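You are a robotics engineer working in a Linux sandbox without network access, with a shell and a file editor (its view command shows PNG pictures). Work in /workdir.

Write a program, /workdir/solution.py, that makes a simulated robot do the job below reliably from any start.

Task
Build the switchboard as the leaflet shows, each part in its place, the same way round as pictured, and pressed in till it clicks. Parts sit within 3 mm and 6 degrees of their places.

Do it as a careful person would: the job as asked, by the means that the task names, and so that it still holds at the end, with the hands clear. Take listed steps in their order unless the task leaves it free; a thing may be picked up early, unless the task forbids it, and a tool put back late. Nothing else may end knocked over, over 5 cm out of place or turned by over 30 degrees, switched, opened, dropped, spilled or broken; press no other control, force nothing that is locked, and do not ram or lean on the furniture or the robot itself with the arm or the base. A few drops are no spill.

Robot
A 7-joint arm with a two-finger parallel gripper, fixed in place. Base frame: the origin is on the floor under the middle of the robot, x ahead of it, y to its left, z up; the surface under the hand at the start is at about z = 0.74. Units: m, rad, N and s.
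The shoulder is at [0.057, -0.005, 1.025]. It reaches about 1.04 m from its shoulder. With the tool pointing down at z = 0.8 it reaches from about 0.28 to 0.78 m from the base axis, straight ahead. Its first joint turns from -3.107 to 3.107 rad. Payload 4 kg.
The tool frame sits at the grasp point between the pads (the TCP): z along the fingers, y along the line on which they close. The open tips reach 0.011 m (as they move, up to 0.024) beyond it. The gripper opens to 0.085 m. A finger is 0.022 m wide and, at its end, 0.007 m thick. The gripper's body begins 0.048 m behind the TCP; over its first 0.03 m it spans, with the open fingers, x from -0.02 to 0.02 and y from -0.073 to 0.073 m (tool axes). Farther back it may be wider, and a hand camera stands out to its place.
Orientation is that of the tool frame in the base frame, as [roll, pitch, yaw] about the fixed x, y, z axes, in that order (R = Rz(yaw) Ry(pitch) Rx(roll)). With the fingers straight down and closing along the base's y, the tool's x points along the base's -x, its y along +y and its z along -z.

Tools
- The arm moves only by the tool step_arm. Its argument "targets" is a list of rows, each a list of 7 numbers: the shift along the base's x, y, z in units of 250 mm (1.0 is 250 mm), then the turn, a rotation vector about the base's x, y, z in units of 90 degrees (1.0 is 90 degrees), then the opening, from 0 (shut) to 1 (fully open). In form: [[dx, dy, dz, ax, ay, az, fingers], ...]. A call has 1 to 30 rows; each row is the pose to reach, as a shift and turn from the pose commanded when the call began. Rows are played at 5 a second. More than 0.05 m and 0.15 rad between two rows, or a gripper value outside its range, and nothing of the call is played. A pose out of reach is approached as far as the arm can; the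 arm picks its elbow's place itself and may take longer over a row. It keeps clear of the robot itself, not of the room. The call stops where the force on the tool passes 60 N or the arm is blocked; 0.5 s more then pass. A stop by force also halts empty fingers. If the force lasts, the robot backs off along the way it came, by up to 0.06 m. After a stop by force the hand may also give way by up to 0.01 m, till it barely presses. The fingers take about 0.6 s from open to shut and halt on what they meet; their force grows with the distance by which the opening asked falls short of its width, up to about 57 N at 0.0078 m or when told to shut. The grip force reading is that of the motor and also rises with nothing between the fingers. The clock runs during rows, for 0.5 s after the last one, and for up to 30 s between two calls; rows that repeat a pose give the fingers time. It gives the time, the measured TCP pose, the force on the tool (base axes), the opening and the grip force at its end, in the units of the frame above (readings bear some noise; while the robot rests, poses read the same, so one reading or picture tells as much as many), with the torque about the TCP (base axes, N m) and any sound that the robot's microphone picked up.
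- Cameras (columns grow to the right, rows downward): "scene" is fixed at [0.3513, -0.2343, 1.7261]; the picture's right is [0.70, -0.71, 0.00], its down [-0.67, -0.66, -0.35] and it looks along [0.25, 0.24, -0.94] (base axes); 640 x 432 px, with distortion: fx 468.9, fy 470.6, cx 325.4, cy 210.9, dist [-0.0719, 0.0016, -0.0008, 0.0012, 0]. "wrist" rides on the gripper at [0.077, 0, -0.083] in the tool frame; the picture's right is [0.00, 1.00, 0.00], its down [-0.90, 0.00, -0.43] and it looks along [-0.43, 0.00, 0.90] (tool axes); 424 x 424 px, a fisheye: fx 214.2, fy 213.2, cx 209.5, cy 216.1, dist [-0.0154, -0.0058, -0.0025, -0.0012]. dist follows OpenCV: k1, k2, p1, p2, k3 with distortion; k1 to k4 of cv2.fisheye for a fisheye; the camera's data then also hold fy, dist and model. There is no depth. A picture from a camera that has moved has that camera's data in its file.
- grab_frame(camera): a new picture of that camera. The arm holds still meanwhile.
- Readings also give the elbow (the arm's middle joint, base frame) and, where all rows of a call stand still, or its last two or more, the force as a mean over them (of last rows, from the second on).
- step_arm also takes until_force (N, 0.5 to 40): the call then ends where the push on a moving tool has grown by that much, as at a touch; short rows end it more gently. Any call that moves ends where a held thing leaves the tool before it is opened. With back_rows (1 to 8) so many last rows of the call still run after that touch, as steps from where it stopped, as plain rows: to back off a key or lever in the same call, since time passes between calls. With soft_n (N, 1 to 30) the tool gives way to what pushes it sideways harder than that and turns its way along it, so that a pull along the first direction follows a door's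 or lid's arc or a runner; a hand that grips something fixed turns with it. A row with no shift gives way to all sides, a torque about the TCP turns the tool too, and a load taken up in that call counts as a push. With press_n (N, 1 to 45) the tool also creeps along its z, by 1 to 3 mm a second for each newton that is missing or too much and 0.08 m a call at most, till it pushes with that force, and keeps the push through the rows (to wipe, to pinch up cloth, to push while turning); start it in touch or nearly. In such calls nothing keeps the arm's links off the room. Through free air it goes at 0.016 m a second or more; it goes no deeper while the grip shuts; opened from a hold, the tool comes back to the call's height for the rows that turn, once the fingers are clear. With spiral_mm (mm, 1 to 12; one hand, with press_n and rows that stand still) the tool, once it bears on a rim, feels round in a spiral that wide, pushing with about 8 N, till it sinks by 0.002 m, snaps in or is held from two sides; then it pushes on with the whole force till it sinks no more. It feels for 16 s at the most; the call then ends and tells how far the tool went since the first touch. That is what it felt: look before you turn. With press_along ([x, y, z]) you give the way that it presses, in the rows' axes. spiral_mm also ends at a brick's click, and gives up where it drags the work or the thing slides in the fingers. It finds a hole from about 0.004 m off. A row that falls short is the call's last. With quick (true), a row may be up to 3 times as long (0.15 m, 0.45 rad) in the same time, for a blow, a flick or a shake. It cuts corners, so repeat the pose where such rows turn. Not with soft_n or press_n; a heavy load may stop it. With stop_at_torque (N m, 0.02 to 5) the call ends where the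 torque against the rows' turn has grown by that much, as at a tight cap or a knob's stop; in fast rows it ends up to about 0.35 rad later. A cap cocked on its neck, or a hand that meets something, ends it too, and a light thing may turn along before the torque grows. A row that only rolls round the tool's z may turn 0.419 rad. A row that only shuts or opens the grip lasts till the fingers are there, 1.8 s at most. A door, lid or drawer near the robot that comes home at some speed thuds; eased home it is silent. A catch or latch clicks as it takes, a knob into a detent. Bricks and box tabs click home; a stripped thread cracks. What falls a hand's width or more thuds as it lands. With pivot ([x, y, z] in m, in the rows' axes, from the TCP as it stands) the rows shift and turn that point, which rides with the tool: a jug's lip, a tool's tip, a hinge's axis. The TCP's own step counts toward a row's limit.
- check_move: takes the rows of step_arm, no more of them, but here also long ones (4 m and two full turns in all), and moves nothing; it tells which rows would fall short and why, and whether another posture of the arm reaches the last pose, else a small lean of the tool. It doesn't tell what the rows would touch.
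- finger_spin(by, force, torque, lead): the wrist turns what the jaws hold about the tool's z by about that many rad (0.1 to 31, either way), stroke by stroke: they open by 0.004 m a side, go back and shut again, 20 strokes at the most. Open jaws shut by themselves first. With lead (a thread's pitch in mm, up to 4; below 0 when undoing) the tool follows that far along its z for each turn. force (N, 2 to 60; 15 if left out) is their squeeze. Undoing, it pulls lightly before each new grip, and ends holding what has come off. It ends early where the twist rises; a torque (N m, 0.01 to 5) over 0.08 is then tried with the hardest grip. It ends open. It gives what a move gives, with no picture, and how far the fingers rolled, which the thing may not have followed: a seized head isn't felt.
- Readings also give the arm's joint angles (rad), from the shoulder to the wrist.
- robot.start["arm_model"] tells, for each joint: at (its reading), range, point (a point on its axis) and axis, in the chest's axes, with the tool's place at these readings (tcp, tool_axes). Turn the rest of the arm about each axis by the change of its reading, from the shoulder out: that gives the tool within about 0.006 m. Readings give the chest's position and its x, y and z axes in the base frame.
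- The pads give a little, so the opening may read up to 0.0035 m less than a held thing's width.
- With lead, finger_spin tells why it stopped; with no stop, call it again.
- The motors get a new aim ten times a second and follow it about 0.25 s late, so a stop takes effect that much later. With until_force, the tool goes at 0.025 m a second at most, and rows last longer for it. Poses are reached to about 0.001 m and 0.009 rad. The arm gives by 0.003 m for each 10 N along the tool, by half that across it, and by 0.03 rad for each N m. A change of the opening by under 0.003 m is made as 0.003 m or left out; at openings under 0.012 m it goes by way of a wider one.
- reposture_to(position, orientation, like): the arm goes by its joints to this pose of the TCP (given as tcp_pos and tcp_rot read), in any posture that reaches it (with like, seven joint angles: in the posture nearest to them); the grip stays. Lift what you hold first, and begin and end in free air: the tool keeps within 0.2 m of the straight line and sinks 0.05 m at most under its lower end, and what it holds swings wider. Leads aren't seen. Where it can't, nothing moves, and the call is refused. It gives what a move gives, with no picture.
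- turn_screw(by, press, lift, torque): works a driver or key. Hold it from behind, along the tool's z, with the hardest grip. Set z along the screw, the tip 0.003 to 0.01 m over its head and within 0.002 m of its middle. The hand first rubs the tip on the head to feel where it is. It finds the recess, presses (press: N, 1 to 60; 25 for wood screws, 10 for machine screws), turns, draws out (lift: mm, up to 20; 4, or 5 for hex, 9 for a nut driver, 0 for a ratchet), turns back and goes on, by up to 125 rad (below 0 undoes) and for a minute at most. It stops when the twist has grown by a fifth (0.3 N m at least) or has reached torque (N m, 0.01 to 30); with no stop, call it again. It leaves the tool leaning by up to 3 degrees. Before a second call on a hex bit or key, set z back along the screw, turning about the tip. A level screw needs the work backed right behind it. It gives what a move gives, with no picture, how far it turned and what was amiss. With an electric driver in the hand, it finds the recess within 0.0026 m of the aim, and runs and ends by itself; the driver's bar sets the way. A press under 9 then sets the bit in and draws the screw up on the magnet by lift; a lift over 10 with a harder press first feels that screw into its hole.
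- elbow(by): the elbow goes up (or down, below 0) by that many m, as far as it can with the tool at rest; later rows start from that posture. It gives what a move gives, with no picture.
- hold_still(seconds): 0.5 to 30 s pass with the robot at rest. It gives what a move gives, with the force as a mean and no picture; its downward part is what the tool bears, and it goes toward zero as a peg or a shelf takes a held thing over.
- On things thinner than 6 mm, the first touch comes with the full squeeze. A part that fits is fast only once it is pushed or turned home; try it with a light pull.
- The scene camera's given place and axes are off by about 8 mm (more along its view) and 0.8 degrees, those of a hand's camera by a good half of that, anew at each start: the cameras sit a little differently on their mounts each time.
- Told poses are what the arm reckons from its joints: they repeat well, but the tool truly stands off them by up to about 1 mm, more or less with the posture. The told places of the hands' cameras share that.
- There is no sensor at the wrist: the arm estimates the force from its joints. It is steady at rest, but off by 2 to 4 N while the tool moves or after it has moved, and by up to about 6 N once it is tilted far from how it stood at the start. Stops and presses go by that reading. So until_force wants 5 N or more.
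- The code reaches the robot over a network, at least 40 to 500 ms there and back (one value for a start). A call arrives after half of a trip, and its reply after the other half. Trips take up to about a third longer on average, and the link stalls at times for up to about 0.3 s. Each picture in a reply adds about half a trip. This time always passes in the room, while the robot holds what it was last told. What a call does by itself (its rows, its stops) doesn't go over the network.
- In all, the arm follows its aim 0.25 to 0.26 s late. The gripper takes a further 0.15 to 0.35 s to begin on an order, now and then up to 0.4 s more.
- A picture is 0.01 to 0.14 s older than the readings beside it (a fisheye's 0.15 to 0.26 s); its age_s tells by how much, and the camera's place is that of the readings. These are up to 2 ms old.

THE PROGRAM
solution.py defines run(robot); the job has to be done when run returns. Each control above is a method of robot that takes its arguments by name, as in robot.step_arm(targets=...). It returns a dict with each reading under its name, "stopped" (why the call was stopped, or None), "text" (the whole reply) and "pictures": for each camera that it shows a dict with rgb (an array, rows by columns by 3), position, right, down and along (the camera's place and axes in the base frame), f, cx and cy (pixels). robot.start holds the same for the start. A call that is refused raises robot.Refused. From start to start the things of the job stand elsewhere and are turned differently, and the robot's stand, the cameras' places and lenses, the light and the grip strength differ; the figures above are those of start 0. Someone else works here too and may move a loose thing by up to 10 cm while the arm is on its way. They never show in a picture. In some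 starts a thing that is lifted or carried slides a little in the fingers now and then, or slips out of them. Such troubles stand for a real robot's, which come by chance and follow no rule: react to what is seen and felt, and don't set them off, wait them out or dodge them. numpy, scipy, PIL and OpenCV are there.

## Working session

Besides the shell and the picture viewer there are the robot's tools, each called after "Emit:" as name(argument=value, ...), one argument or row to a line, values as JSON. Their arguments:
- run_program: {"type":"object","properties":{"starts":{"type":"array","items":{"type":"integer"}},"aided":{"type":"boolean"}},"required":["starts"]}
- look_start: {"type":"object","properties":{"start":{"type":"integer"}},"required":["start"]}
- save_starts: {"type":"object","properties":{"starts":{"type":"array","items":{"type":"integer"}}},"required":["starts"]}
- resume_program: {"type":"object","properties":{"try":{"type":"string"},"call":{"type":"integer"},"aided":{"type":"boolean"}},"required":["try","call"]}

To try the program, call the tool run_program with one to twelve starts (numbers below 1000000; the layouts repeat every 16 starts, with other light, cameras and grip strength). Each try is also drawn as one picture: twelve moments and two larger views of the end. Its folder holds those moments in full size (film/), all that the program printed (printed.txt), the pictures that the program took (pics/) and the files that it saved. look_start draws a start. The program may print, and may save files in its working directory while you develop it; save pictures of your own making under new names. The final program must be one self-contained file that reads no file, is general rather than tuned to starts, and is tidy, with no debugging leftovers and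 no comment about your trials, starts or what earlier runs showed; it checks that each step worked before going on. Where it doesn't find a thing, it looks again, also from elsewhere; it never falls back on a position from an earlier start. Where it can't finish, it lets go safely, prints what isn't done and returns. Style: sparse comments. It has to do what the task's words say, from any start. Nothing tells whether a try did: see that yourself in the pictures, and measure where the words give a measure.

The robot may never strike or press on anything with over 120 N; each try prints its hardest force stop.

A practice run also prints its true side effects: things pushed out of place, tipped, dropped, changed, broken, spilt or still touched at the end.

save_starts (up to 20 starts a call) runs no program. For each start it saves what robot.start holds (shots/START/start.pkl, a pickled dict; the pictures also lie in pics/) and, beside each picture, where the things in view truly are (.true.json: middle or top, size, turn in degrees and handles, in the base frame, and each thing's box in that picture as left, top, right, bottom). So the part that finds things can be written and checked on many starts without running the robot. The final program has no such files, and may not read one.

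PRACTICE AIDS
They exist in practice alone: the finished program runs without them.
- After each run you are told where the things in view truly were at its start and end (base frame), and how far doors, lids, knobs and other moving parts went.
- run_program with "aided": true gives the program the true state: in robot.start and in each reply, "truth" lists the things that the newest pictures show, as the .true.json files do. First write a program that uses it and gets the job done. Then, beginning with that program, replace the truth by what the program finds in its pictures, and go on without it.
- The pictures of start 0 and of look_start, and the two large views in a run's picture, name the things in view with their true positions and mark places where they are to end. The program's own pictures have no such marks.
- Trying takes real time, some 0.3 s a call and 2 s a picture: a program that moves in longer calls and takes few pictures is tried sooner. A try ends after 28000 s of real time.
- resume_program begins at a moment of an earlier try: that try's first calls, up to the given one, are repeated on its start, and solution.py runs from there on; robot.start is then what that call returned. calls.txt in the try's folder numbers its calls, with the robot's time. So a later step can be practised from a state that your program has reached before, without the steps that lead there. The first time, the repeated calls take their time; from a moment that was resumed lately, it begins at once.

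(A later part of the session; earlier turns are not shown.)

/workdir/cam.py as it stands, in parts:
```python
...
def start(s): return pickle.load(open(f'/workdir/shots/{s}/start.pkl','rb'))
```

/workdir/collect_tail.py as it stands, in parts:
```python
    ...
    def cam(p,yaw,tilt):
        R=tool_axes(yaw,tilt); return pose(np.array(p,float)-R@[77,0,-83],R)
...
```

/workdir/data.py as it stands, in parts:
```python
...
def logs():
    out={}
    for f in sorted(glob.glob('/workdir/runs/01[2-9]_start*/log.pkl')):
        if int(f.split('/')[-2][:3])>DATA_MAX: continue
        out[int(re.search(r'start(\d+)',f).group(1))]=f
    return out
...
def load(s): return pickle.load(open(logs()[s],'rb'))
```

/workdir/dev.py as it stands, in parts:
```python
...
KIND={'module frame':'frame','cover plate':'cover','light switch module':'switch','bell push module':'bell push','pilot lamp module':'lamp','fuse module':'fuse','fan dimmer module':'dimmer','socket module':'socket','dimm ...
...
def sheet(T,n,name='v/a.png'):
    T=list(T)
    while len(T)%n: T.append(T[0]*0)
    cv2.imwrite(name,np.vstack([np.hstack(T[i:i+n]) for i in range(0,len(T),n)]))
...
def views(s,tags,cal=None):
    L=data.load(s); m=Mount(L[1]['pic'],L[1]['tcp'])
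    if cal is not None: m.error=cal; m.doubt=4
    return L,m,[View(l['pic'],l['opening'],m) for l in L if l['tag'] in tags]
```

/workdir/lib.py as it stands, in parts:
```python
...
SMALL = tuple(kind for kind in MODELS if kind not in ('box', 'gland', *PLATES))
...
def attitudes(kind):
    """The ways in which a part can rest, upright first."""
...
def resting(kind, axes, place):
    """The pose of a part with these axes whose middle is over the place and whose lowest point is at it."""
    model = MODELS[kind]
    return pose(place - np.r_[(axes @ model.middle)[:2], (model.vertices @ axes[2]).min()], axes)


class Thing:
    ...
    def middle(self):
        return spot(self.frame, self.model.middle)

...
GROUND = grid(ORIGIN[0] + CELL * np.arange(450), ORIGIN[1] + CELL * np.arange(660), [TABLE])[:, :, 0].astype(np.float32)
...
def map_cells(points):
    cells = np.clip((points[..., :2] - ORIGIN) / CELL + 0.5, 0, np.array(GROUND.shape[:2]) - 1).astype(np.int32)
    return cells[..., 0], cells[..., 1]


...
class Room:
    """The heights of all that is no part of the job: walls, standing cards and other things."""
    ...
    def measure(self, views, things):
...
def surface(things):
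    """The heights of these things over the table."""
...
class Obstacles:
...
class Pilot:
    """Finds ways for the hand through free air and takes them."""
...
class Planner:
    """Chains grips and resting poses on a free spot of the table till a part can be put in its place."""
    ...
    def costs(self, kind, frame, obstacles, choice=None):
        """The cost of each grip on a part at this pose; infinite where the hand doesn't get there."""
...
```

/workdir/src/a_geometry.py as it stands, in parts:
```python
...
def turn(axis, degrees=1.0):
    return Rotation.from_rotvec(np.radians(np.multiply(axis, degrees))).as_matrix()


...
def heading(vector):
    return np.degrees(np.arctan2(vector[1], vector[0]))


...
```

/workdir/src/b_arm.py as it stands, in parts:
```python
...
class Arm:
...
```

```bash
cd /workdir && cat src/e_room.py src/f_search.py
```

```text
# ---------------------------------------------------------------- the room

CELL = 2.0
ORIGIN = np.array([160.0, -600.0])
GROUND = grid(ORIGIN[0] + CELL * np.arange(450), ORIGIN[1] + CELL * np.arange(660), [TABLE])[:, :, 0].astype(np.float32)
CARD_SLOPE = 1.6
TALLEST = 170.0
UNSEEN, STRANGE = -1, 999


def map_cells(points):
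    cells = np.clip((points[..., :2] - ORIGIN) / CELL + 0.5, 0, np.array(GROUND.shape[:2]) - 1).astype(np.int32)
    return cells[..., 0], cells[..., 1]


def fill_map(canvas, points, value):
    outline = np.round((points[:, 1::-1] - ORIGIN[::-1]) / CELL * 8).astype(np.int32)
    cv2.fillConvexPoly(canvas, cv2.convexHull(outline), float(value), shift=3)


def shadow(view, things=()):
    """For each spot of the table: the height down to which the ray to it is known to be free."""
    wood = view.shows('wood') > np.maximum(view.shows('birch'), view.shows('any')) - 8
    marks = np.where(view.seen, np.where(cv2.medianBlur(np.uint8(wood), 3), 0, STRANGE), UNSEEN).astype(np.int16)
    marks = marks[view.cells(apply(view.back.astype(np.float32), GROUND))]
    known = np.zeros_like(marks)
    eye = view.frame[:3, 3]
    for thing in sorted(things, key=lambda thing: thing.top):
        points = apply(thing.frame, thing.model.vertices)
        fill_map(known, eye + (points - eye) * (eye[2] - TABLE) / (eye[2] - points[:, 2:]), thing.top - TABLE)
    return np.where(marks == STRANGE, np.where(known := cv2.dilate(known, disc(2)), known, STRANGE), marks).astype(np.int16)


def cross_section(view, marks, height, flags=0):
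    """Marks on the table, moved up along the view's rays to this height."""
    eye = view.frame[:3, 3]
    scale = max(1 - height / (eye[2] - TABLE), 0.01)
    shift = (eye[1::-1] - ORIGIN[::-1]) / CELL * (1 - scale)
    return cv2.warpAffine(marks, np.c_[np.eye(2) * scale, shift], marks.shape[::-1],
                          flags=cv2.INTER_NEAREST | flags, borderValue=UNSEEN)


def votes(views, shadows, height):
    """How many views see through each spot at this height, and how many see something strange there."""
    free, strange = np.zeros((2, *GROUND.shape[:2]), np.uint8)
    for view, marks in zip(views, shadows):
        layer = cross_section(view, marks, height)
        free += (layer >= 0) & (layer < height)
        strange += layer == STRANGE
    return free, strange


def span(flags, cells):
    """The first and the last coordinate of the longest run of flags."""
    runs, _ = ndimage.label(ndimage.median_filter(flags, 7))
    if not runs.any():
        raise Trouble('no table in view')
    return cells[runs == np.bincount(runs[runs > 0]).argmax()][[0, -1]]


class Room:
    """The heights of all that is no part of the job: walls, standing cards and other things."""

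    def __init__(self, views):
        shadows = [shadow(view) for view in views]
        free, strange = votes(views, shadows, 1)
        wood = cv2.morphologyEx(np.uint8(free > strange), cv2.MORPH_OPEN, disc(3)) > 0
        xs, ys = GROUND[:, 0, 0], GROUND[0, :, 1]
        self.right, self.left = span(wood.sum(0) > 25, ys)
        self.front, self.back = span(wood.sum(1) > 8, xs)
        self.walls = (GROUND[..., 1] < self.right) | (GROUND[..., 0] > self.back + 20)
        self.cards = self.find_cards(views, shadows)
        self.open = ~self.walls & (np.abs(GROUND[..., 0] - 590) < 360) & (cv2.dilate(self.cards, disc(3)) == 0)
        self.open &= (GROUND[..., 0] > self.front + 10) & (GROUND[..., 0] < self.back - 20)
        free, strange = votes(views, self.own_shadows(views, shadows), 85)
        self.low = (cv2.erode(np.uint8(self.open), disc(3)) > 0) & (2 * free >= strange)
        self.take(np.where(GROUND[..., 1] < self.right, 2000, TALLEST))

    def take(self, heights):
        self.heights = heights.astype(np.float32)
        self.around = cv2.dilate(self.heights, np.ones((61, 61), np.uint8)) + TABLE

    def own_shadows(self, views, shadows):
        """The shadows without those of the cards and the walls."""
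        wide = cv2.dilate(self.cards, disc(3))
        for view, marks in zip(views, shadows):
            covered = [cross_section(view, wide, height, cv2.WARP_INVERSE_MAP) > height for height in range(10, 260, 10)]
            marks[(marks == STRANGE) & (~self.open | np.any(covered, 0))] = UNSEEN
        return shadows

    def measure(self, views, things):
        shadows = self.own_shadows(views, [shadow(view, things) for view in views])
        heights = np.zeros_like(self.cards)
        solid = np.uint8(self.open)
        for height in range(4, int(TALLEST), 8):
            free, strange = votes(views, shadows, height)
            solid = cv2.morphologyEx(solid & (strange >= 2) & (strange > 3 * free), cv2.MORPH_OPEN, disc(1))
            heights[solid > 0] = height + 6
        # Thin or shiny things hardly show, so whatever is broad counts as tall.
        heights[cv2.erode(np.uint8(ndimage.binary_fill_holes(heights > 0)), disc(7)) > 0] = TALLEST
        self.take(np.where(self.walls, 2000, np.maximum(heights, self.cards)))

    def find_cards(self, views, shadows):
        """Finds cards that lean back, as wide slopes that no view sees through."""
        steps = np.arange(2, 160, 4)
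        hits = []
        for height in steps:
            free, strange = votes(views, shadows, height)
            solid = (strange > 2 * free) | (free + strange == 0) & (height > 30)
            hits.append(np.roll(solid, -round(height / CARD_SLOPE / CELL), 0))
        foot = np.all(hits[:3], 0) & (np.mean(hits, 0) > 0.93) & (GROUND[..., 0] > self.back - 280) & ~self.walls
        xs = GROUND[:, 0, 0]
        start = ndimage.median_filter(np.where(foot.any(0), xs[foot.argmax(0)], 2000), 45)
        return np.clip((xs[:, None] - start) * CARD_SLOPE, 0, 280).astype(np.float32)


# ---------------------------------------------------------------- finding the parts

def surface(things):
    """The heights of these things over the table."""
    heights = np.zeros(GROUND.shape[:2], np.float32)
    solids = [apply(thing.frame, np.vstack([solid.lower, solid.upper])) for thing in things
              for solid in thing.model.solids if not solid.thin]
    for points in sorted(solids, key=lambda points: points[:, 2].max()):
        fill_map(heights, points, points[:, 2].max() - TABLE)
    return heights


def seeds(kinds, views, floor, area):
    """Spots of the floor where paints of these kinds show and nothing known explains them."""
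    paints = sorted({solid.paint for kind in kinds for solid in MODELS[kind].solids})
    points = (GROUND + np.multiply.outer(floor + 12, Z))[::2, ::2].astype(np.float32)
    hits, looks = np.zeros((2, *points.shape[:2]), np.float32)
    for view in views:
        cells = view.cells(apply(view.back.astype(np.float32), points))
        hits += (view.seen & (view.likeness[paints].max((0, 1)) > view.usual + 5))[cells]
        looks += view.seen[cells]
    size = 1.5 if kinds[0] in SMALL else 12.0
    share = ndimage.gaussian_filter(hits / np.maximum(looks, 1) * area[::2, ::2], size)
    peaks = (share == ndimage.maximum_filter(share, int(3 * size) + 1)) & (share > 0.25)
    return points[peaks][np.argsort(-share[peaks])] - 12 * Z


def in_sight(eye, point, screen):
    """Whether the heights of the screen leave the line of sight free."""
    ray = point + np.outer(np.arange(20, 300, 6), (eye - point) / np.linalg.norm(eye - point))
    ray = ray[ray[:, 2] < eye[2]]
    return (screen[map_cells(ray)] < ray[:, 2] - TABLE).all()


def best_views(views, point, screen, count=4):
    views = [view for view in views if view.seen[view.cells(spot(view.back, point))]
             and in_sight(view.frame[:3, 3], point, screen)]
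    return sorted(views, key=lambda view: np.linalg.norm(view.frame[:3, 3] - point))[:count]


def polish(thing, views, others=(), level=False):
    """Fits the thing to the pictures' edges and notes how well it then matches."""
    spread = [4, 4, 0.5, 0.7, 0.7, 6] if level else [4, 4, 3, 4, 4, 6]
    reaches = (4, 3, 2, 1.5) if thing.kind in SMALL else (8, 6, 4, 3, 2, 1.5)
    motion, _, share = fit_edges([thing], views, pose(thing.middle), spread, reaches, others)
    thing.frame = motion @ thing.frame
    thing.share, thing.mean = share, evidence(thing.model, views, thing.frame[None])[1][0]
    thing.match = np.sqrt(share * max(thing.mean, 0))
    return thing.match


def way_round(thing, views, others=()):
    """Turns the thing's pose to where its marks and its body fit best; gives that turn."""
    merits = {}
    for angle in range(0, 360 // SYMMETRY.get(thing.kind, 1), 90 if thing.kind in WIDE else 180):
        trial = Thing(thing.kind, thing.frame @ pose(axes=turn(Z, angle)))
        motion, _, share = fit_edges([trial], views, pose(thing.middle), [1] * 6, (2, 1.5), others)
        mean = evidence(thing.model, views, (motion @ trial.frame)[None])[1][0]
        merits[angle] = share + (0.3 if thing.kind == 'dimmer' else 1.0) * mean
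    angle = max(merits, key=merits.get)
    thing.frame = thing.frame @ pose(axes=turn(Z, angle))
    thing.merits = merits
    return angle


def guesses(kind, views, place):
    """The most likely resting poses at this place."""
    frames = np.array([resting(kind, turn(Z, yaw) @ axes, place) for axes in attitudes(kind) for yaw in range(0, 360, 15)])
    totals = evidence(MODELS[kind], views, frames)[0].reshape(-1, 24)
    peaks = np.where(totals >= ndimage.maximum_filter1d(totals, 3, mode='wrap'), totals, -1e9).ravel()
    return totals.max(), frames[np.argsort(-peaks)[:8]]


def identify(kinds, views, place):
    """The kinds and poses that explain the pictures best around this place."""
    results = []
    starts = {kind: guesses(kind, views[:2], place) for kind in kinds}
    for kind in sorted(kinds, key=lambda kind: -starts[kind][0])[:4]:
        model, frames = MODELS[kind], starts[kind][1]
        steps = [6, 6, 0, 0, 0, 8] if kind in SMALL else [12, 12, 0, 0, 0, 8]
        frames, totals = settle(model, views[:2], frames, steps, 2)
        again = guesses(kind, views[:3], np.r_[spot(frames[totals.argmax()], model.middle)[:2], place[2]])[1]
        frames, totals = settle(model, views[:3], np.vstack([frames[np.argsort(-totals)[:2]], again[:5]]), steps, 2)
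        results.append((totals.max(), kind, frames[np.argsort(-totals)[:2]]))
    for _, kind, frames in sorted(results, key=lambda result: -result[0])[:2]:
        steps = [2, 2, 0, 0, 0, 4] if place[2] < TABLE + 2 else [3, 3, 4, 4, 4, 4]
        frames, totals = settle(MODELS[kind], views, frames, steps, 3)
        yield totals.max(), Thing(kind, frames[totals.argmax()])


def discover(kinds, views, known, room, floor, area):
    """New things of these kinds in the area, the best matches first."""
    for view in views:
        view.explain(known)
    screens = [thing for thing in known if thing.kind == 'box']
    screen = np.maximum(cv2.dilate(room.cards, disc(5)), surface(known))
    margin = cv2.dilate(np.uint8(area), disc(4))
    found = []
    for place in seeds(kinds, views, floor, area)[:40 if kinds[0] in SMALL else 3]:
        near = best_views(views, place + 12 * Z, screen)
        if near and all(np.linalg.norm((place - thing.middle)[:2]) > 20 for thing in found if thing.match > 0.6):
            choices = [(total * polish(thing, near, screens, place[2] < TABLE + 2), thing)
                       for total, thing in identify(kinds, near, place)]
            thing = max(choices, key=lambda choice: choice[0])[1]
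            if thing.match > 0.35 and margin[map_cells(thing.middle)]:
                way_round(thing, near, screens)
                found.append(thing)
    things = []
    for thing in sorted(found, key=lambda thing: -thing.match):
        if all(np.linalg.norm(thing.middle - other.middle) > 20 for other in things):
            things.append(thing)
    return things
```

```bash
cd /workdir && cat src/g_routes.py src/h_grips.py t_plan.py dev.py collect_tail.py mk.sh
```

```text
# ---------------------------------------------------------------- getting about

def clearance(heights, poses, points):
    """How far the points stay over the heights at each pose of the tool."""
    world = apply(np.float32(poses), np.float32(points))
    return (world[..., 2] - heights[map_cells(world)]).min(1)


class Obstacles:
    def __init__(self, room, things, target=None):
        self.room = room
        self.heights = np.maximum(room.heights, surface(things))
        if target is not None:
            under = np.zeros_like(self.heights)
            fill_map(under, apply(target.frame, target.model.vertices), target.top - TABLE + 10)
            self.heights[self.heights < under] = 0
        self.close = cv2.dilate(self.heights, disc(1)) + TABLE
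        self.wide = cv2.dilate(self.heights, disc(4)) + TABLE

    def room_for_hand(self, poses, opening):
        pads, rest = hand_points(round(opening))
        return (clearance(self.close, poses, pads) > 1.5) & (clearance(self.wide, poses, rest) > 4)

    def room_to_pass(self, poses, opening, load):
        """Like room_for_hand, with wider margins away from both ends of the way."""
        pads, rest = hand_points(round(opening))
        pads = np.vstack([pads, load])
        middle = np.linalg.norm(poses[:, None, :3, 3] - poses[[0, -1], :3, 3], axis=2).min(1) > 30
        return (clearance(self.close, poses[1:], np.vstack([pads, rest])).min() > 1
                and not (middle & (clearance(self.wide, poses, np.vstack([pads, rest])) < 8)).any())

    def room_for_arm(self, kinematics, joints):
        points = kinematics.forward(joints)[1]
        links = np.concatenate([np.linspace(points[:, a], points[:, b], 7, axis=1) for a, b in ((1, 3), (3, 5))], 1)
        return ((links[..., 2] - self.room.around[map_cells(links)]).min(1) > 55) & (np.hypot(*points[:, 5, :2].T) > 270)


def blend(start, goal, place, share, spin):
    (yaw, lean), last_lean = yaw_and_lean(start), yaw_and_lean(goal)[1]
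    return pose(place, turn(Z, yaw + spin * share) @ turn(lean + (last_lean - lean) * share) @ DOWN)


class Pilot:
    """Finds ways for the hand through free air and takes them."""

    def __init__(self, arm):
        self.arm, self.kinematics = arm, arm.kinematics
        self.box = None

    def ways(self, start, goal, loaded):
        """Lists of corners with their shares of the turn, the cheapest first. A load keeps off the box."""
        first, last = start[:3, 3], goal[:3, 3]
        detours = [[], [(460, (first[1] + last[1]) / 2)]]
        if loaded:
            near, far = (spot(self.box, [135, y, 0])[:2] for y in (-120, 120))
            detours += [[near], [far], [near, far], [far, near]]
        short = wrap(yaw_and_lean(goal)[0] - yaw_and_lean(start)[0])
        ways = []
        for rise, detour in product((0, 30, 70, 130, 200), detours):
            level = max(first[2], last[2], min(max(first[2], last[2]) + rise, 1060))
            ends = [np.r_[end[:2] * (1 - 0.4 * (level - end[2]) / 700 * (np.hypot(*end[:2]) > 700)), level] for end in (first, last)]
            places = np.array([first, ends[0], *[(*corner, level) for corner in detour], ends[1], last])
            lengths = np.linalg.norm(np.diff(places, axis=0), axis=1)
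            cost = lengths.sum() + rise
            if loaded:
                local = apply(inverse(self.box), np.linspace(places[:-1], places[1:], 20).reshape(-1, 3))
                cost += 5 * lengths @ (np.abs(local[:, :2]) < [110, 95]).all(1).reshape(20, -1).mean(0)
            along = np.r_[0, np.cumsum(lengths[1:-1] + 1)]
            for spin in short, short - np.copysign(360, short):
                ways.append((cost + abs(spin), spin, places, np.r_[0, along / along[-1], 1]))
                for stop in range(1, len(places) - 1):
                    ways.append((cost + 1.5 * abs(spin) + 60, spin, np.insert(places, stop, places[stop], 0),
                                 np.float64(np.arange(len(places) + 1) > stop)))
        return [way[1:] for way in sorted(ways, key=lambda way: way[0])]

    def route(self, start, joints, goal, obstacles, load, then):
        opening = self.arm.width if len(load) else self.arm.opening
        hopeless = {}
        for spin, places, shares in self.ways(start, goal, len(load) > 0):
            if hopeless.get(spin, 0) > 12:
                continue
            stops = [blend(start, goal, place, share, spin) for place, share in zip(places, shares)]
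            legs = [(a, b, spin * change) for a, b, change in zip(stops, stops[1:], np.diff(shares)) if not np.allclose(a, b)]
            legs = legs or [(start, goal, 0)]
            dense = np.array([start, *chain(*[line(a, b, 18, change) for a, b, change in legs])])
            if obstacles.room_to_pass(dense, opening, load):
                rows = list(chain(*[[*line(a, b, 40, change), b] for a, b, change in legs]))
                postures = self.kinematics.follow(joints, rows + list(then))
                if postures is not None and obstacles.room_for_arm(self.kinematics, postures).all():
                    return rows
                hopeless[spin] = hopeless.get(spin, 0) + 1
        return None

    def travel(self, goal, obstacles, load=np.zeros((0, 3)), then=()):
        """Goes to the goal in a posture from which the arm can go on through the further poses."""
        arm = self.arm
        tidy = len(load) or abs(arm.joints[2]) < 0.9
        rows = self.route(arm.aim, arm.joints, goal, obstacles, load, then) if tidy else None
        if rows is None:
            place = 470, np.clip(goal[1, 3] / 2, obstacles.room.right + 330, 200), 1010
            hub = pose(place, tool_axes(np.clip((yaw_and_lean(goal)[0] - heading(goal[:2, 3])) % 360, 50, 310) + heading(place)))
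            for swivel in 0.0, 0.5, -0.5, 1.0:
                joints, usable = self.kinematics.solve(hub[None], swivel)
                rows = self.route(hub, joints[0], goal, obstacles, load, then) if usable[0] else None
                if rows is not None:
                    break
            upright = (pose(place, tool_axes(yaw)) for yaw in (yaw_and_lean(arm.aim)[0], 180))
            way_up = rows and next(filter(None, (self.route(arm.aim, arm.joints, top, obstacles, load, ()) for top in upright)), None)
            if not way_up:
                raise Trouble('no way there')
            arm.play(way_up)
            arm.reposture(hub, joints[0])
        arm.play(rows)
        if gap(goal, arm.tcp)[0] > 1.6 or gap(goal, arm.tcp)[1] > 1:
            arm.move(goal)

    def effort(self, poses, obstacles):
        """How awkward each pose is for the arm; infinite where it is out of reach."""
        efforts = np.full(len(poses), np.inf)
        for swivel in 0.0, 0.5, -0.5:
            todo = np.nonzero(np.isinf(efforts))[0]
            if len(todo):
                joints, usable = self.kinematics.solve(poses[todo], swivel)
                usable &= obstacles.room_for_arm(self.kinematics, joints) & (np.abs(joints[:, [4, 6]]) < 2.85).all(1)
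                strain = (4 * abs(swivel) + 6 * np.maximum(0.7 - joints[:, 3], 0) + 6 * np.maximum(0.5 - joints[:, 5], 0)
                          + 3 * np.maximum(np.abs(joints[:, [4, 6]]) - 2.2, 0).sum(1))
                efforts[todo[usable]] = strain[usable]
        return efforts


# ---------------------------------------------------------------- choosing grips

class Grip:
    """A pose of the tool in a part's frame: the pads close across a point and reach a depth beyond it."""

    def __init__(self, point, across, approach, depth, width, spare, cost, fits):
        self.tool = pose(np.add(point, (depth - tip(width)) * approach), np.c_[np.cross(across, approach), across, approach])
        self.width, self.opening, self.cost, self.fits = width, width + spare, cost, fits


@cache
def grips(kind):
    """All grips on a part; those with which it can be put in its place fit."""
    if kind in PLATES:
        width, depth, columns = (33.0, 3.0, [1]) if kind == 'frame' else (25.8, 0.5, [1, -1])
        return [Grip((WIDE_COLUMN * column, 0, 4), side * Y, -Z, depth, width, 13, 0, True) for column in columns for side in (1, -1)]
    if kind == 'knob':
        pinches = [((0, 0, 8), turn(Z, angle) @ Y, -Z, 24.0, 0) for angle in range(0, 180, 30)] + [((0, 0, 7.5), Z, X, 15.0, 2)]
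        depths = 4, 1
    else:
        pinches = [((0, 0, 26), Y, -Z, 44.3, 0), ((0, 0, 26), X, -Z, 44.3 if kind in WIDE else 21.7, 1)]
        pinches += [((0, 0, 17), Z, X, 34.0, 2)] * (kind != 'dimmer')
        depths = 8, 5, 2.5, 0
    return [Grip(point, side * across, turn(across, angle) @ approach, depth, width, spare,
                 cost + 0.25 * max(5 - depth, 0) + (spare < 10) * 2, cost == 0 and angle == 0 and depth in (4, 5))
            for point, across, approach, width, cost in pinches for side in (1, -1)
            for angle in range(0, 360, 10) for depth in depths for spare in (14, 7)]


def backed_off(grasp, share=1.0):
    """A pose on the way by which the hand comes to a grasp and leaves it."""
    up = Z - grasp[:3, 1] * grasp[..., 2, 1]
    return shifted(grasp, share * (45 * up - 25 * grasp[:3, 2]))


class Planner:
    """Chains grips and resting poses on a free spot of the table till a part can be put in its place."""

    def __init__(self, pilot):
        self.pilot = pilot
        self.failed = []

    def costs(self, kind, frame, obstacles, choice=None):
        """The cost of each grip on a part at this pose; infinite where the hand doesn't get there."""
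        options = grips(kind)
        grasps = frame @ np.array([grip.tool for grip in options])
        lean = np.degrees(np.arccos(np.clip(-grasps[:, 2, 2], -1, 1)))
        costs = np.array([grip.cost for grip in options]) + (lean / 30) ** 2
        usable = (lean < 56) & (np.abs(grasps[:, 2, 1]) < 0.5) & (True if choice is None else choice)
        sizes = np.array([(grip.width, grip.opening) for grip in options])
        for share, column in (0, 0), (0, 1), (0.15, 1), (0.35, 1), (0.65, 1), (1, 1):
            for size in set(sizes[usable, column]):
                group = np.nonzero(usable & (sizes[:, column] == size))[0]
                usable[group] = obstacles.room_for_hand(np.array([backed_off(grasp, share) for grasp in grasps[group]]), size)
        if usable.any():
            ends = np.vstack([grasps[usable], [backed_off(grasp) for grasp in grasps[usable]]])
            costs[usable] += self.pilot.effort(ends, obstacles).reshape(2, -1).max(0)
        for grasp in self.failed:
            costs += 6 * ((np.linalg.norm(grasps[:, :3, 3] - grasp[:3, 3], axis=1) < 15)
                          & (np.einsum('nab,ab->n', grasps[:, :3, :3], grasp[:3, :3]) > 2.9))
        return np.where(usable, costs, np.inf)

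    def free_spot(self, obstacles):
        """A clear spot of the table before the box."""
        free = cv2.distanceTransform(np.uint8((obstacles.heights < 3) & obstacles.room.open), cv2.DIST_L2, 3) * CELL
        reach = np.hypot(GROUND[..., 0], GROUND[..., 1])
        merit = (np.minimum(free, 65) - 0.08 * np.linalg.norm(GROUND - spot(self.pilot.box, [0, -150, 0]), axis=2)
                 - np.maximum(400 - reach, 0) - np.maximum(reach - 620, 0))
        return GROUND[np.unravel_index(merit.argmax(), merit.shape)].astype(float)

    def resting_poses(self, kind, obstacles):
        place = self.free_spot(obstacles)
        return [resting(kind, turn(Z, yaw) @ axes, place) for axes in attitudes(kind)[:3] for yaw in range(0, 360, 45)]

    def plan(self, thing, seat, obstacles):
        """The next grip, the pose to bring the part to, and whether that is its place; or None."""
        kind, options = thing.kind, grips(thing.kind)
        here = self.costs(kind, thing.frame, obstacles)
        if np.isinf(here).all():
            return None
        count = SYMMETRY.get(kind, 1)
        seats = [seat @ pose(axes=turn(Z, 360 * i / count)) for i in range(count)]
        bare = Obstacles(obstacles.room, [])
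        fitting = np.array([grip.fits for grip in options])
        last = np.array([self.costs(kind, frame, bare, fitting) for frame in seats])
        # The camera sees most of the board from its sides, and keeps clear of things on the left from the right.
        last += [[1 - (frame @ grip.tool)[1, 0] ** 2 + 0.3 * (frame @ grip.tool)[1, 0] if grip.fits else 0 for grip in options]
                 for frame in seats]
        if np.isfinite(here + last).any():
            goal, best = np.unravel_index((here + last).argmin(), last.shape)
            return options[best], seats[goal], True
        if kind in PLATES:
            return None
        rests = self.resting_poses(kind, obstacles)
        roomy = np.array([grip.opening - grip.width > 10 or np.isfinite(cost) for grip, cost in zip(options, here)])
        there = np.array([self.costs(kind, frame, obstacles, roomy) for frame in rests])
        onward = last.min(0)
        for _ in range(3):
            through = there + (there + onward).min(1)[:, None] + 10
            onward = np.minimum(onward, through.min(0))
        goal, best = np.unravel_index((here + through).argmin(), through.shape)
        return (options[best], rests[goal], False) if np.isfinite(here[best] + through[goal, best]) else None
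from dev import *
import sys,cam
cal=pickle.load(open('cal.pkl','rb')); TH=pickle.load(open('things.pkl','rb'))
STEPS=[('frame',(0,0,37)),*[('switch',(x,ROW,25)) for x in COLUMNS],('dimmer',(45,ROW,25)),('bell push',(COLUMNS[2],-ROW,25)),('fuse',(COLUMNS[1],-ROW,25)),('lamp',(COLUMNS[0],-ROW,25)),('socket',(45,-ROW,25)),('switch',(COLUMNS[3],-ROW,25)),('cover',(0,0,45)),('knob',(45,ROW,57))]
class R: pass
def snap(t):
    if t.kind in SMALL:
        A=attitudes(t.kind); i=np.argmax([a[2]@t.frame[2,:3] for a in A]); y=heading((t.frame[:3,:3]@A[i].T)[:,0]); t.frame=resting(t.kind,turn(Z,y)@A[i],np.r_[t.middle[:2],740])
for s in ([int(a) for a in sys.argv[1:]] or data.logs()):
    L,m,V=views(s,['far','near','calib','hub'],cal[s][0]); things=[Thing(*t) for t in TH[s]]
    for t in things: snap(t)
    room=Room(V); room.measure(V,things); del V
    rob=R(); rob.start=cam.start(s); arm=Arm(rob); pilot=Pilot(arm); pilot.box=things[0].frame; P=Planner(pilot)
    board=things[:1]; loose=things[1:]; msg=[]; t0=time.time()
    for kind,at in STEPS:
        seat=board[0].frame@pose(at); m=''
        for t in sorted([t for t in loose if t.kind==kind],key=lambda t:np.hypot(*t.middle[:2])):
            p0=t.middle
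            for k in range(4):
                ob=Obstacles(room,board+[o for o in loose if o is not t],t); pl=P.plan(t,seat,ob)
                if pl is None: break
                g,goal,final=pl; G=t.frame@g.tool; y,l=yaw_and_lean(G)
                m+=f"{'xyz'[np.abs(g.tool[:3,1]).argmax()]}{np.linalg.norm(l):.0f}{'!' if g.opening-g.width<10 else ''}"+('>' if not final else f'@{yaw_and_lean(goal@g.tool)[0]:.0f}'); t.frame=goal
                if final: break
            if pl: break
            m+=f'NONE{p0[:2].astype(int)}'
        loose.remove(t); t.frame=seat; board.append(t); msg.append(kind[:2]+':'+m)
    print(s,f'{time.time()-t0:.0f}s',' '.join(msg),flush=True)
from lib import *
import data,pickle,time
np.set_printoptions(precision=2,suppress=True,linewidth=200)
KIND={'module frame':'frame','cover plate':'cover','light switch module':'switch','bell push module':'bell push','pilot lamp module':'lamp','fuse module':'fuse','fan dimmer module':'dimmer','socket module':'socket','dimmer knob':'knob'}
def draw(view,things,f=3,half=None,size=None):
    im=cv2.resize(np.clip((view.rgb[...,::-1]/255.)**0.75*290,0,255).astype(np.uint8),None,fx=f,fy=f,interpolation=cv2.INTER_CUBIC)
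    for t in things:
        P=view.back@t.frame
        pts,found,across,w=view.match(t.model,P,1.5)
        u=(view.pixels(apply(P,pts))+0.5)*f-0.5
        for (x,y),k in zip(u.round().astype(int),w): cv2.circle(im,(int(x),int(y)),1,(0,255,0) if k>0.3 else (0,0,255),-1)
    if half:
        m=((view.pixels(spot(view.back,things[0].middle))+0.5)*f).astype(int).clip(0,424*f-1); im=cv2.copyMakeBorder(im,half,half,half,half,0)[m[1]:m[1]+2*half,m[0]:m[0]+2*half]
    if size: im=cv2.resize(im,(size,size),interpolation=cv2.INTER_AREA)
    return im
def sheet(T,n,name='v/a.png'):
    T=list(T)
    while len(T)%n: T.append(T[0]*0)
    cv2.imwrite(name,np.vstack([np.hstack(T[i:i+n]) for i in range(0,len(T),n)]))
def truths(L):
    out={}
    for l in L:
        for t in l['truth'] or []:
            if t['name'] in KIND: out[(t['name'],)+tuple(np.round(np.array(t['centre'][:2])/0.015).astype(int))]=t
    res=[]
    for t in out.values():
        if all(np.linalg.norm(np.subtract(t['centre'],o['centre']))>0.005 for o in res): res.append(t)
    return res
def views(s,tags,cal=None):
    L=data.load(s); m=Mount(L[1]['pic'],L[1]['tcp'])
    if cal is not None: m.error=cal; m.doubt=4
    return L,m,[View(l['pic'],l['opening'],m) for l in L if l['tag'] in tags]


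import pickle
def run(robot):
    arm=Arm(robot); K=arm.kinematics; log=[]
    def shot(tag):
        r=robot.grab_frame(camera='wrist'); log.append(dict(tag=tag,pic=r['pictures']['wrist'],tcp=arm.tcp,opening=arm.width,joints=arm.joints,truth=r.get('truth')))
        return r
    log.append(dict(tag='start',pic=robot.start['pictures']['wrist'],tcp=arm.tcp,opening=arm.width,joints=arm.joints,truth=robot.start.get('truth')))
    hub=pose((450,30,1020),tool_axes(180))
    arm.reposture(hub,K.solve(hub[None],0.0)[0][0]); r=shot('hub')
    T={t['name']:t for t in r['truth']}
    by=T['inlet elbow']['centre'][1]*1e3-182 if 'inlet elbow' in T else T['fitting stand']['centre'][1]*1e3-173
    print('box y',by); wall=by-550
    def cam(p,yaw,tilt):
        R=tool_axes(yaw,tilt); return pose(np.array(p,float)-R@[77,0,-83],R)
    def go(g,tag):
        P=line(arm.aim,g); Q=K.follow(arm.joints,P)
        if Q is None: print('skip',tag,g[:3,3].round()); return
        arm.move(g); shot(tag)
    for y in np.linspace(wall+150,400,5): go(cam((min(730,np.sqrt(800**2-y*y)),y,TABLE+310),180+heading((700,y)),-10),'far')
    for y in np.linspace(400,wall+150,4): go(cam((480,y,TABLE+310),180+heading((700,y)),-10),'near')
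    go(hub,'hub')
    B=np.array([575,by,TABLE+45])
    for yaw,tilt,d in [(90,20,230),(130,-25,220),(180,-20,200),(230,10,230),(280,-20,220),(310,20,240)]:
        R=tool_axes(yaw,tilt); look=R@np.array([-0.43,0,0.903]); look=R@turn(Y,-12)@np.array([-0.43,0,0.903])
        g=cam(B-look*d,yaw,tilt)
        pts=apply(g,np.vstack(hand_points(85))); low=pts[np.abs(pts[:,1]-by)>120,2].min() if (np.abs(pts[:,1]-by)>120).any() else 2000
        g=shifted(g,(0,0,max(0,925-low,830-pts[:,2].min())))
        arm.move(shifted(arm.aim,(0,0,max(0,950-arm.aim[2,3])))) 
        up=shifted(g,(0,0,max(0,950-g[2,3])))
        if K.follow(arm.joints,line(arm.aim,up)) is None: print('skip',yaw); continue
        arm.move(up); go(g,'calib')
    pickle.dump(log,open('log.pkl','wb'))
#!/bin/bash
cd /workdir; cat src/[a-z]_*.py > lib.py
```

View /workdir/start0/pics/000_scene.png

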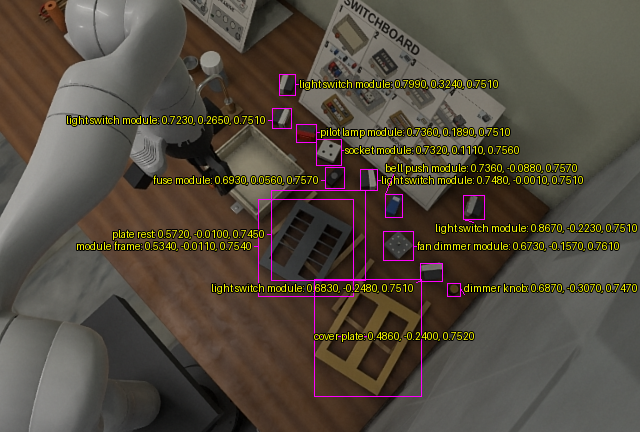

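```bash
cd /workdir && cat t_cal.py t_find.py data.py cam.py; ls runs | head -50; ls shots | head -70
```

```text
from dev import *
out={}
for s in data.logs():
    t0=time.time()
    L,mount,V=views(s,['calib','hub'])
    by=[t for l in L for t in l['truth'] if t['name']=='inlet elbow'][0]['centre'][1]*1e3-182
    B=pose((575,by,740),turn(Z,-90)); M=MODELS['box']
    def placing(rows):
        rows=np.atleast_2d(rows); E=inverse(twists(rows[:,:6])); P=B@twists(rows[:,6:12])
        return [E@inverse(v.told)@P for v in V]
    sc=lambda rows: sum(v.evidence(M,p)[0] for v,p in zip(V,placing(rows)))
    r,b=climb(sc,np.zeros((1,12)),[4,4,4,0,0,0,4,4,0,0,0,2],3)
    sp=[6,6,6,.6,.6,.6,30,30,.5,.05,.05,5]
    r2,q=fit_edges(M,V,lambda x:[p[0] for p in placing(x)],r[0],sp,[8,6,5,4,3,3,2,2,1.5,1.5])
    print(s,r[0][[0,1,2,6,7,11]],r2,round(q,2),round(time.time()-t0,1))
    mount.error=twists(r2[:6])[0]; mount.doubt=4
    for v in V: v.mount(mount)
    f0=V[0].focal.copy(); c0=V[0].centre.copy()
    def pl(x):
        return [np.diag([1+x[12]/100,1+x[13]/100,1,1])@p[0] for p in placing(x)]
    r3,q=fit_edges(M,V,pl,np.r_[r2,0,0],sp+[1,1],[2,2,1.5,1.5])
    per=[]
    for v in V:
        P=v.back@B@twists(r2[6:])[0]; x,_=fit_edges(M,[v],lambda x:[P@twists(x)[0]],np.zeros(6),[3,3,3,.05,.05,1],[2,1.5]); per.append(x[:3])
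    print('      f',r3[12:],round(q,2),'per view',np.round(per,1).tolist())
    out[s]=(twists(r2[:6])[0],B@twists(r2[6:])[0])
pickle.dump(out,open('cal.pkl','wb'))
from dev import *
import sys
cal=pickle.load(open('cal.pkl','rb'))
for s in ([int(a) for a in sys.argv[1:]] or data.logs()):
    L,m,V=views(s,['far','near','calib','hub'],cal[s][0]); TR=truths(L)
    t0=time.time(); r=Room(V); flat=np.zeros_like(r.heights)
    area=r.low&(GROUND[...,1]<500)&(GROUND[...,0]>230)
    B=discover(['box'],V,[],r,flat,r.open); t1=time.time()
    known=[Thing('box',cal[s][1])]; out=[]
    for k in PLATES:
        F=discover([k],V,known,r,flat+8,r.open); out+=F; known+=F[:1]
    t2=time.time()
    out+=discover(SMALL,V,known,r,flat,area&(surface(known)==0))
    msg=[]; hit=set()
    for t in out:
        d=[np.linalg.norm(np.array(u['centre'])*1e3-t.middle) for u in TR]; i=int(np.argmin(d)); u=TR[i]
        tilt=np.degrees(np.arccos(t.frame[2,2]))
        ok=d[i]<4 and KIND[u['name']]==t.kind and abs(tilt-u['tilt'])<4
        if ok and u['tilt']<45 and t.kind!='knob':
            ok=abs((heading(t.frame[:,0])-u['yaw']+45)%(360/SYMMETRY.get(t.kind,1))-45)<4
        if ok: hit.add(i); msg.append(f'{t.match*100:.0f}')
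        else: msg.append(f'[{t.kind} {t.middle[:2].astype(int)} {t.share*100:.0f}/{t.mean*100:.0f} tilt {tilt:.0f} yaw {heading(t.frame[:,0]):.0f}'+(f' ~{u["name"]} {d[i]:.0f} {u["tilt"]} {u["yaw"]}]' if d[i]<30 else ']'))
    print(s,f't {t1-t0:.0f} {t2-t1:.0f} {time.time()-t2:.0f} box',[(round(float(b.match),2),round(float(np.linalg.norm(b.middle-known[0].middle)))) for b in B],' '.join(msg),'MISS',[(u['name'],u['centre']) for i,u in enumerate(TR) if i not in hit],flush=True)
import pickle,glob,re
def logs():
    out={}
    for f in sorted(glob.glob('/workdir/runs/01[2-9]_start*/log.pkl')):
        if int(f.split('/')[-2][:3])>DATA_MAX: continue
        out[int(re.search(r'start(\d+)',f).group(1))]=f
    return out
DATA_MAX=13
def load(s): return pickle.load(open(logs()[s],'rb'))
import numpy as np, cv2, pickle, json
def rays(c, uv):
    uv=np.asarray(uv,float).reshape(-1,1,2)
    K=np.array([[c['f'],0,c['cx']],[0,c.get('fy',c['f']),c['cy']],[0,0,1]])
    D=np.array(c['dist'],float)
    if c['model']=='fisheye':
        x=(uv[:,0,0]-c['cx'])/c['f']; y=(uv[:,0,1]-c['cy'])/c['fy']
        td=np.hypot(x,y); t=td.copy()
        for _ in range(10):
            t2=t*t; t=td/(1+t2*(D[0]+t2*(D[1]+t2*(D[2]+t2*D[3]))))
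        s=np.sin(t)/np.maximum(td,1e-9)
        d=np.stack([x*s,y*s,np.cos(t)],1)
    else:
        n=cv2.undistortPoints(uv,K,D)[:,0]
        d=np.c_[n,np.ones(len(n))]
    return d@np.array([c['right'],c['down'],c['along']])
def onz(c,uv,z):
    d=rays(c,uv); p=np.array(c['position'])
    return p+d*((z-p[2])/d[:,2:3])
def proj(c,P):
    P=np.asarray(P,float); sh=P.shape[:-1]
    q=(P.reshape(-1,3)-np.array(c['position']))@np.array([c['right'],c['down'],c['along']]).T
    D=c['dist']
    if c['model']=='fisheye':
        r=np.hypot(q[:,0],q[:,1]); t=np.arctan2(r,q[:,2]); t2=t*t
        s=t*(1+t2*(D[0]+t2*(D[1]+t2*(D[2]+t2*D[3]))))/np.maximum(r,1e-12)
        x,y=q[:,0]*s,q[:,1]*s
    else:
        a,b=q[:,0]/q[:,2],q[:,1]/q[:,2]; r2=a*a+b*b; k=1+r2*(D[0]+r2*(D[1]+r2*D[4]))
        x=a*k+2*D[2]*a*b+D[3]*(r2+2*a*a); y=b*k+D[2]*(r2+2*b*b)+2*D[3]*a*b
    return np.stack([c['f']*x+c['cx'],c['fy']*y+c['cy']],1).reshape(sh+(2,))
def ortho(c,z,x0,x1,y0,y1,res):
    xs=np.arange(x1,x0,-res); ys=np.arange(y1,y0,-res)
    X,Y=np.meshgrid(xs,ys,indexing='ij')
    uv=proj(c,np.stack([X,Y,np.full_like(X,z)],-1)).astype(np.float32)
    return cv2.remap(c['rgb'],uv[...,0],uv[...,1],cv2.INTER_CUBIC)
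def start(s): return pickle.load(open(f'/workdir/shots/{s}/start.pkl','rb'))
002_start0
003_start0
004_start0
005_start0
006_start0
007_start0
008_start0
009_start0
012_start16
012_start27
012_start34
012_start37
013_start14
013_start17
013_start19
013_start23
013_start25
013_start29
013_start36
013_start38
013_start40
013_start42
013_start44
013_start47
0
1
10
11
12
13
14
15
16
17
18
19
2
20
21
22
23
24
25
26
27
28
29
3
30
31
32
33
34
35
36
37
38
39
4
40
41
42
43
44
45
46
47
48
49
5
50
51
52
53
54
55
6
7
8
9
```

```bash
cd /workdir && ./mk.sh && cat > t_none.py <<'E'
from dev import *
import sys,cam
cal=pickle.load(open('cal.pkl','rb')); TH=pickle.load(open('things.pkl','rb'))
class R: pass
def snap(t):
    if t.kind in SMALL:
        A=attitudes(t.kind); i=np.argmax([a[2]@t.frame[2,:3] for a in A]); y=heading((t.frame[:3,:3]@A[i].T)[:,0]); t.frame=resting(t.kind,turn(Z,y)@A[i],np.r_[t.middle[:2],740]); t.att=i; t.yaw=y
import os
if not os.path.exists('rooms.pkl'):
    RM={}
    for s in data.logs():
        L,m,V=views(s,['far','near','calib','hub'],cal[s][0]); things=[Thing(*t) for t in TH[s]]
        for t in things: snap(t)
        room=Room(V); room.measure(V,things); del V; RM[s]=room
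    pickle.dump(RM,open('rooms.pkl','wb'))
RM=pickle.load(open('rooms.pkl','rb'))
C={16:[(798,323),(866,-222)],42:[(624,315),(899,-206)],19:[(705,-420),(890,-300)],27:[(759,7)],34:[(664,126)],37:[(796,-191)],23:[(866,-313)],29:[(807,-407),(847,-312)],36:[(673,207),(876,-302)],38:[(884,-307),(877,-373)],40:[(869,-215)],47:[(690,301),(850,307)]}
T=[]
for s in C:
    things=[Thing(*t) for t in TH[s]]
    for t in things: snap(t)
    room=RM[s]; rob=R(); rob.start=cam.start(s); arm=Arm(rob); pilot=Pilot(arm); pilot.box=things[0].frame; P=Planner(pilot)
    for c in C[s]:
        t=min(things,key=lambda t:np.linalg.norm(t.middle[:2]-c))
        ob=Obstacles(room,[o for o in things if o is not t],t); bare=Obstacles(room,things[:1],t)
        n=lambda o:np.isfinite(P.costs(t.kind,t.frame,o)).sum()
        e=pilot.effort; pilot.effort=lambda p,o:np.zeros(len(p)); a,b=n(ob),n(bare); pilot.effort=e
        print(s,t.kind,t.middle.round(),'att',t.att,'yaw',round(t.yaw),'az',round(heading(t.middle)),'coll-free',a,'bare',b,'reach',n(ob),n(bare),'wall',room.right)
        h=np.maximum(room.heights,surface(things)); im=cv2.applyColorMap(np.uint8(np.sqrt(np.clip(h/200,0,1))*255),cv2.COLORMAP_VIRIDIS); i,j=map_cells(t.middle)
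        im=cv2.copyMakeBorder(im,70,70,70,70,0)[i:i+140,j:j+140][::-1,::-1]; im=cv2.resize(im,(280,280),interpolation=cv2.INTER_NEAREST); cv2.putText(im,f'{s} {t.kind} {t.att}',(4,14),0,.5,(255,255,255)); T.append(im)
sheet(T,5)
E
python t_none.py
```

```text
16 switch [799. 324. 751.] att 2 yaw -60 az 22 coll-free 42 bare 42 reach 0 0 wall -358.0
16 switch [ 867. -223.  751.] att 2 yaw -70 az -14 coll-free 10 bare 10 reach 0 0 wall -358.0
42 switch [624. 315. 751.] att 2 yaw 102 az 27 coll-free 0 bare 0 reach 0 0 wall -358.0
42 switch [ 899. -206.  751.] att 1 yaw -8 az -13 coll-free 6 bare 6 reach 0 0 wall -358.0
19 switch [ 706. -421.  751.] att 2 yaw 71 az -31 coll-free 12 bare 18 reach 0 0 wall -458.0
19 knob [ 890. -300.  748.] att 0 yaw -72 az -19 coll-free 0 bare 0 reach 0 0 wall -458.0
27 switch [760.   8. 751.] att 2 yaw -178 az 1 coll-free 0 bare 2 reach 0 2 wall -356.0
34 switch [664. 127. 757.] att 0 yaw 9 az 11 coll-free 0 bare 0 reach 0 0 wall -358.0
37 fuse [ 797. -192.  751.] att 1 yaw 141 az -14 coll-free 16 bare 16 reach 0 0 wall -358.0
23 dimmer [ 867. -313.  761.] att 0 yaw -20 az -20 coll-free 8 bare 8 reach 0 0 wall -460.0
29 dimmer [ 807. -407.  761.] att 0 yaw 1 az -27 coll-free 48 bare 48 reach 0 0 wall -456.0
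29 knob [ 848. -312.  748.] att 0 yaw 139 az -20 coll-free 22 bare 22 reach 0 0 wall -456.0
36 switch [673. 208. 751.] att 2 yaw 25 az 17 coll-free 24 bare 30 reach 0 0 wall -460.0
36 switch [ 877. -303.  751.] att 2 yaw -12 az -19 coll-free 0 bare 0 reach 0 0 wall -460.0
38 switch [ 885. -308.  751.] att 2 yaw 135 az -19 coll-free 0 bare 0 reach 0 0 wall -460.0
38 knob [ 878. -374.  748.] att 0 yaw 135 az -23 coll-free 96 bare 96 reach 0 0 wall -460.0
40 switch [ 870. -215.  751.] att 2 yaw -72 az -14 coll-free 6 bare 6 reach 0 0 wall -358.0
47 switch [691. 301. 751.] att 2 yaw -106 az 24 coll-free 34 bare 34 reach 0 0 wall -356.0
47 switch [850. 308. 751.] att 1 yaw 79 az 20 coll-free 18 bare 18 reach 0 0 wall -356.0
```

View /workdir/v/a.png

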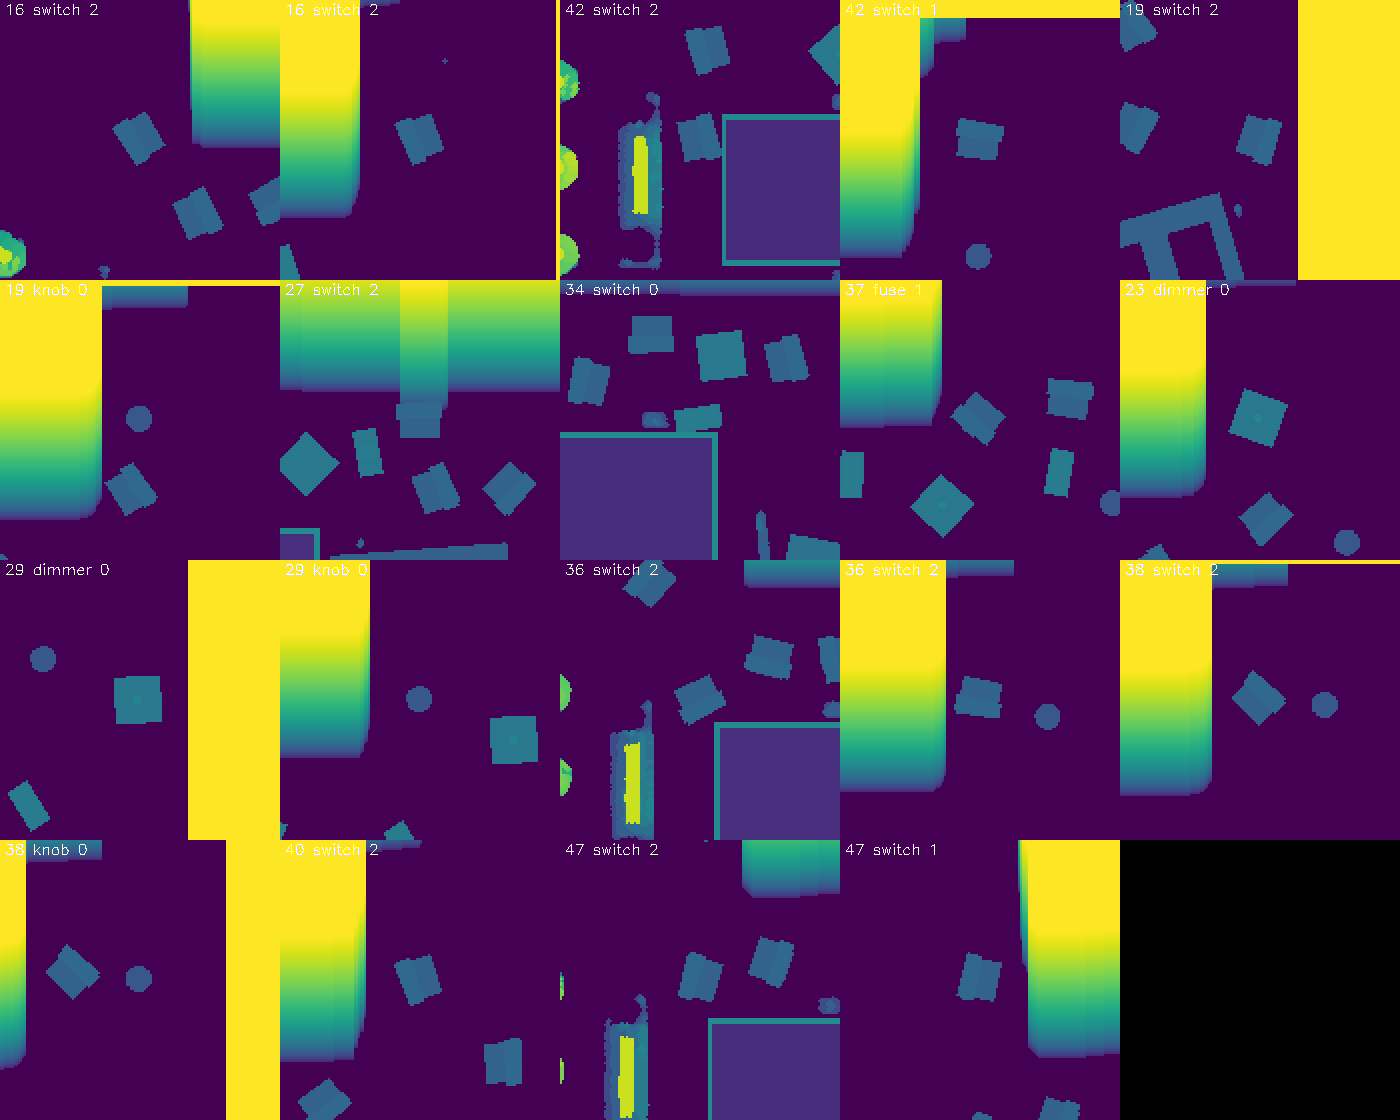

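```bash
cd /workdir && python - <<'E'
from dev import *
import json,glob
names={}
for s in (19,36,16):
    L=data.load(s)
    for l in L:
        for t in l['truth'] or []:
            names[(s,t['name'])]=t
for k,t in names.items():
    if k[1] not in KIND and k[0]==19: print(k,{a:b for a,b in t.items() if a not in('name','box')})
RM=pickle.load(open('rooms.pkl','rb')); cal=pickle.load(open('cal.pkl','rb'))
for s,r in RM.items():
    ys=GROUND[0,:,1][r.cards[int((900-160)/2)]>0]; print(s,'box',cal[s][1][:2,3].round(),'card y',ys.min(),ys.max(),'foot',np.median(GROUND[:,0,0][(r.cards>0).argmax(0)][r.cards.any(0)]),'back',r.back,'right',r.right)
L,m,V=views(19,['far','near'],cal[19][0])
sheet([cv2.resize(np.clip((v.rgb[...,::-1]/255.)**0.75*290,0,255).astype(np.uint8),(700,700)) for v in (V[0],V[-1])],2)
E
```

```text
(19, 'plate rest') {'centre': [0.553, -0.13, 0.745], 'size': [0.162, 0.14, 0.01], 'yaw': -99.0, 'tilt': 0, 'foot_top_z': [0.74, 0.75]}
(19, 'inlet elbow') {'centre': [0.517, 0.282, 0.77], 'size': [0.034, 0.017, 0.04], 'yaw': -90.0, 'tilt': 0, 'foot_top_z': [0.75, 0.79]}
(19, 'filter spout') {'centre': [0.623, 0.273, 0.828], 'size': [0.021, 0.081, 0.155], 'yaw': -90.0, 'tilt': 0, 'foot_top_z': [0.75, 0.905]}
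(19, 'switchboard leaflet') {'centre': [0.884, -0.04, 0.873], 'size': [0.42, 0.193, 0.265], 'yaw': -90.0, 'tilt': 0, 'foot_top_z': [0.74, 1.005]}
(19, 'filter housing') {'centre': [0.51, 0.359, 0.79], 'size': [0.051, 0.051, 0.1], 'yaw': 90.0, 'tilt': 0, 'foot_top_z': [0.74, 0.84]}
(19, 'fitting stand') {'centre': [0.585, 0.273, 0.752], 'size': [0.044, 0.18, 0.024], 'yaw': -90.0, 'tilt': 0, 'foot_top_z': [0.74, 0.764]}
16 box [575. 200.] card y -162.0 692.0 foot 788.0 back 998.0 right -358.0
27 box [575. 201.] card y -160.0 688.0 foot 790.0 back 1006.0 right -356.0
34 box [575. 200.] card y -164.0 718.0 foot 788.0 back 1004.0 right -358.0
37 box [575. 200.] card y -154.0 718.0 foot 788.0 back 996.0 right -358.0
17 box [574. 100.] card y -260.0 718.0 foot 790.0 back 1000.0 right -462.0
19 box [575. 101.] card y -262.0 718.0 foot 790.0 back 1002.0 right -458.0
23 box [574. 101.] card y -260.0 718.0 foot 788.0 back 1000.0 right -460.0
25 box [575. 200.] card y -164.0 718.0 foot 790.0 back 1002.0 right -358.0
29 box [575. 100.] card y -262.0 694.0 foot 790.0 back 998.0 right -456.0
36 box [575. 100.] card y -268.0 694.0 foot 788.0 back 1000.0 right -460.0
38 box [575. 100.] card y -260.0 688.0 foot 788.0 back 998.0 right -460.0
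40 box [575. 201.] card y -162.0 718.0 foot 790.0 back 1008.0 right -358.0
42 box [573. 201.] card y -146.0 682.0 foot 782.0 back 1000.0 right -358.0
44 box [575. 101.] card y -260.0 694.0 foot 790.0 back 1000.0 right -460.0
47 box [575. 201.] card y -166.0 718.0 foot 788.0 back 1002.0 right -356.0
```

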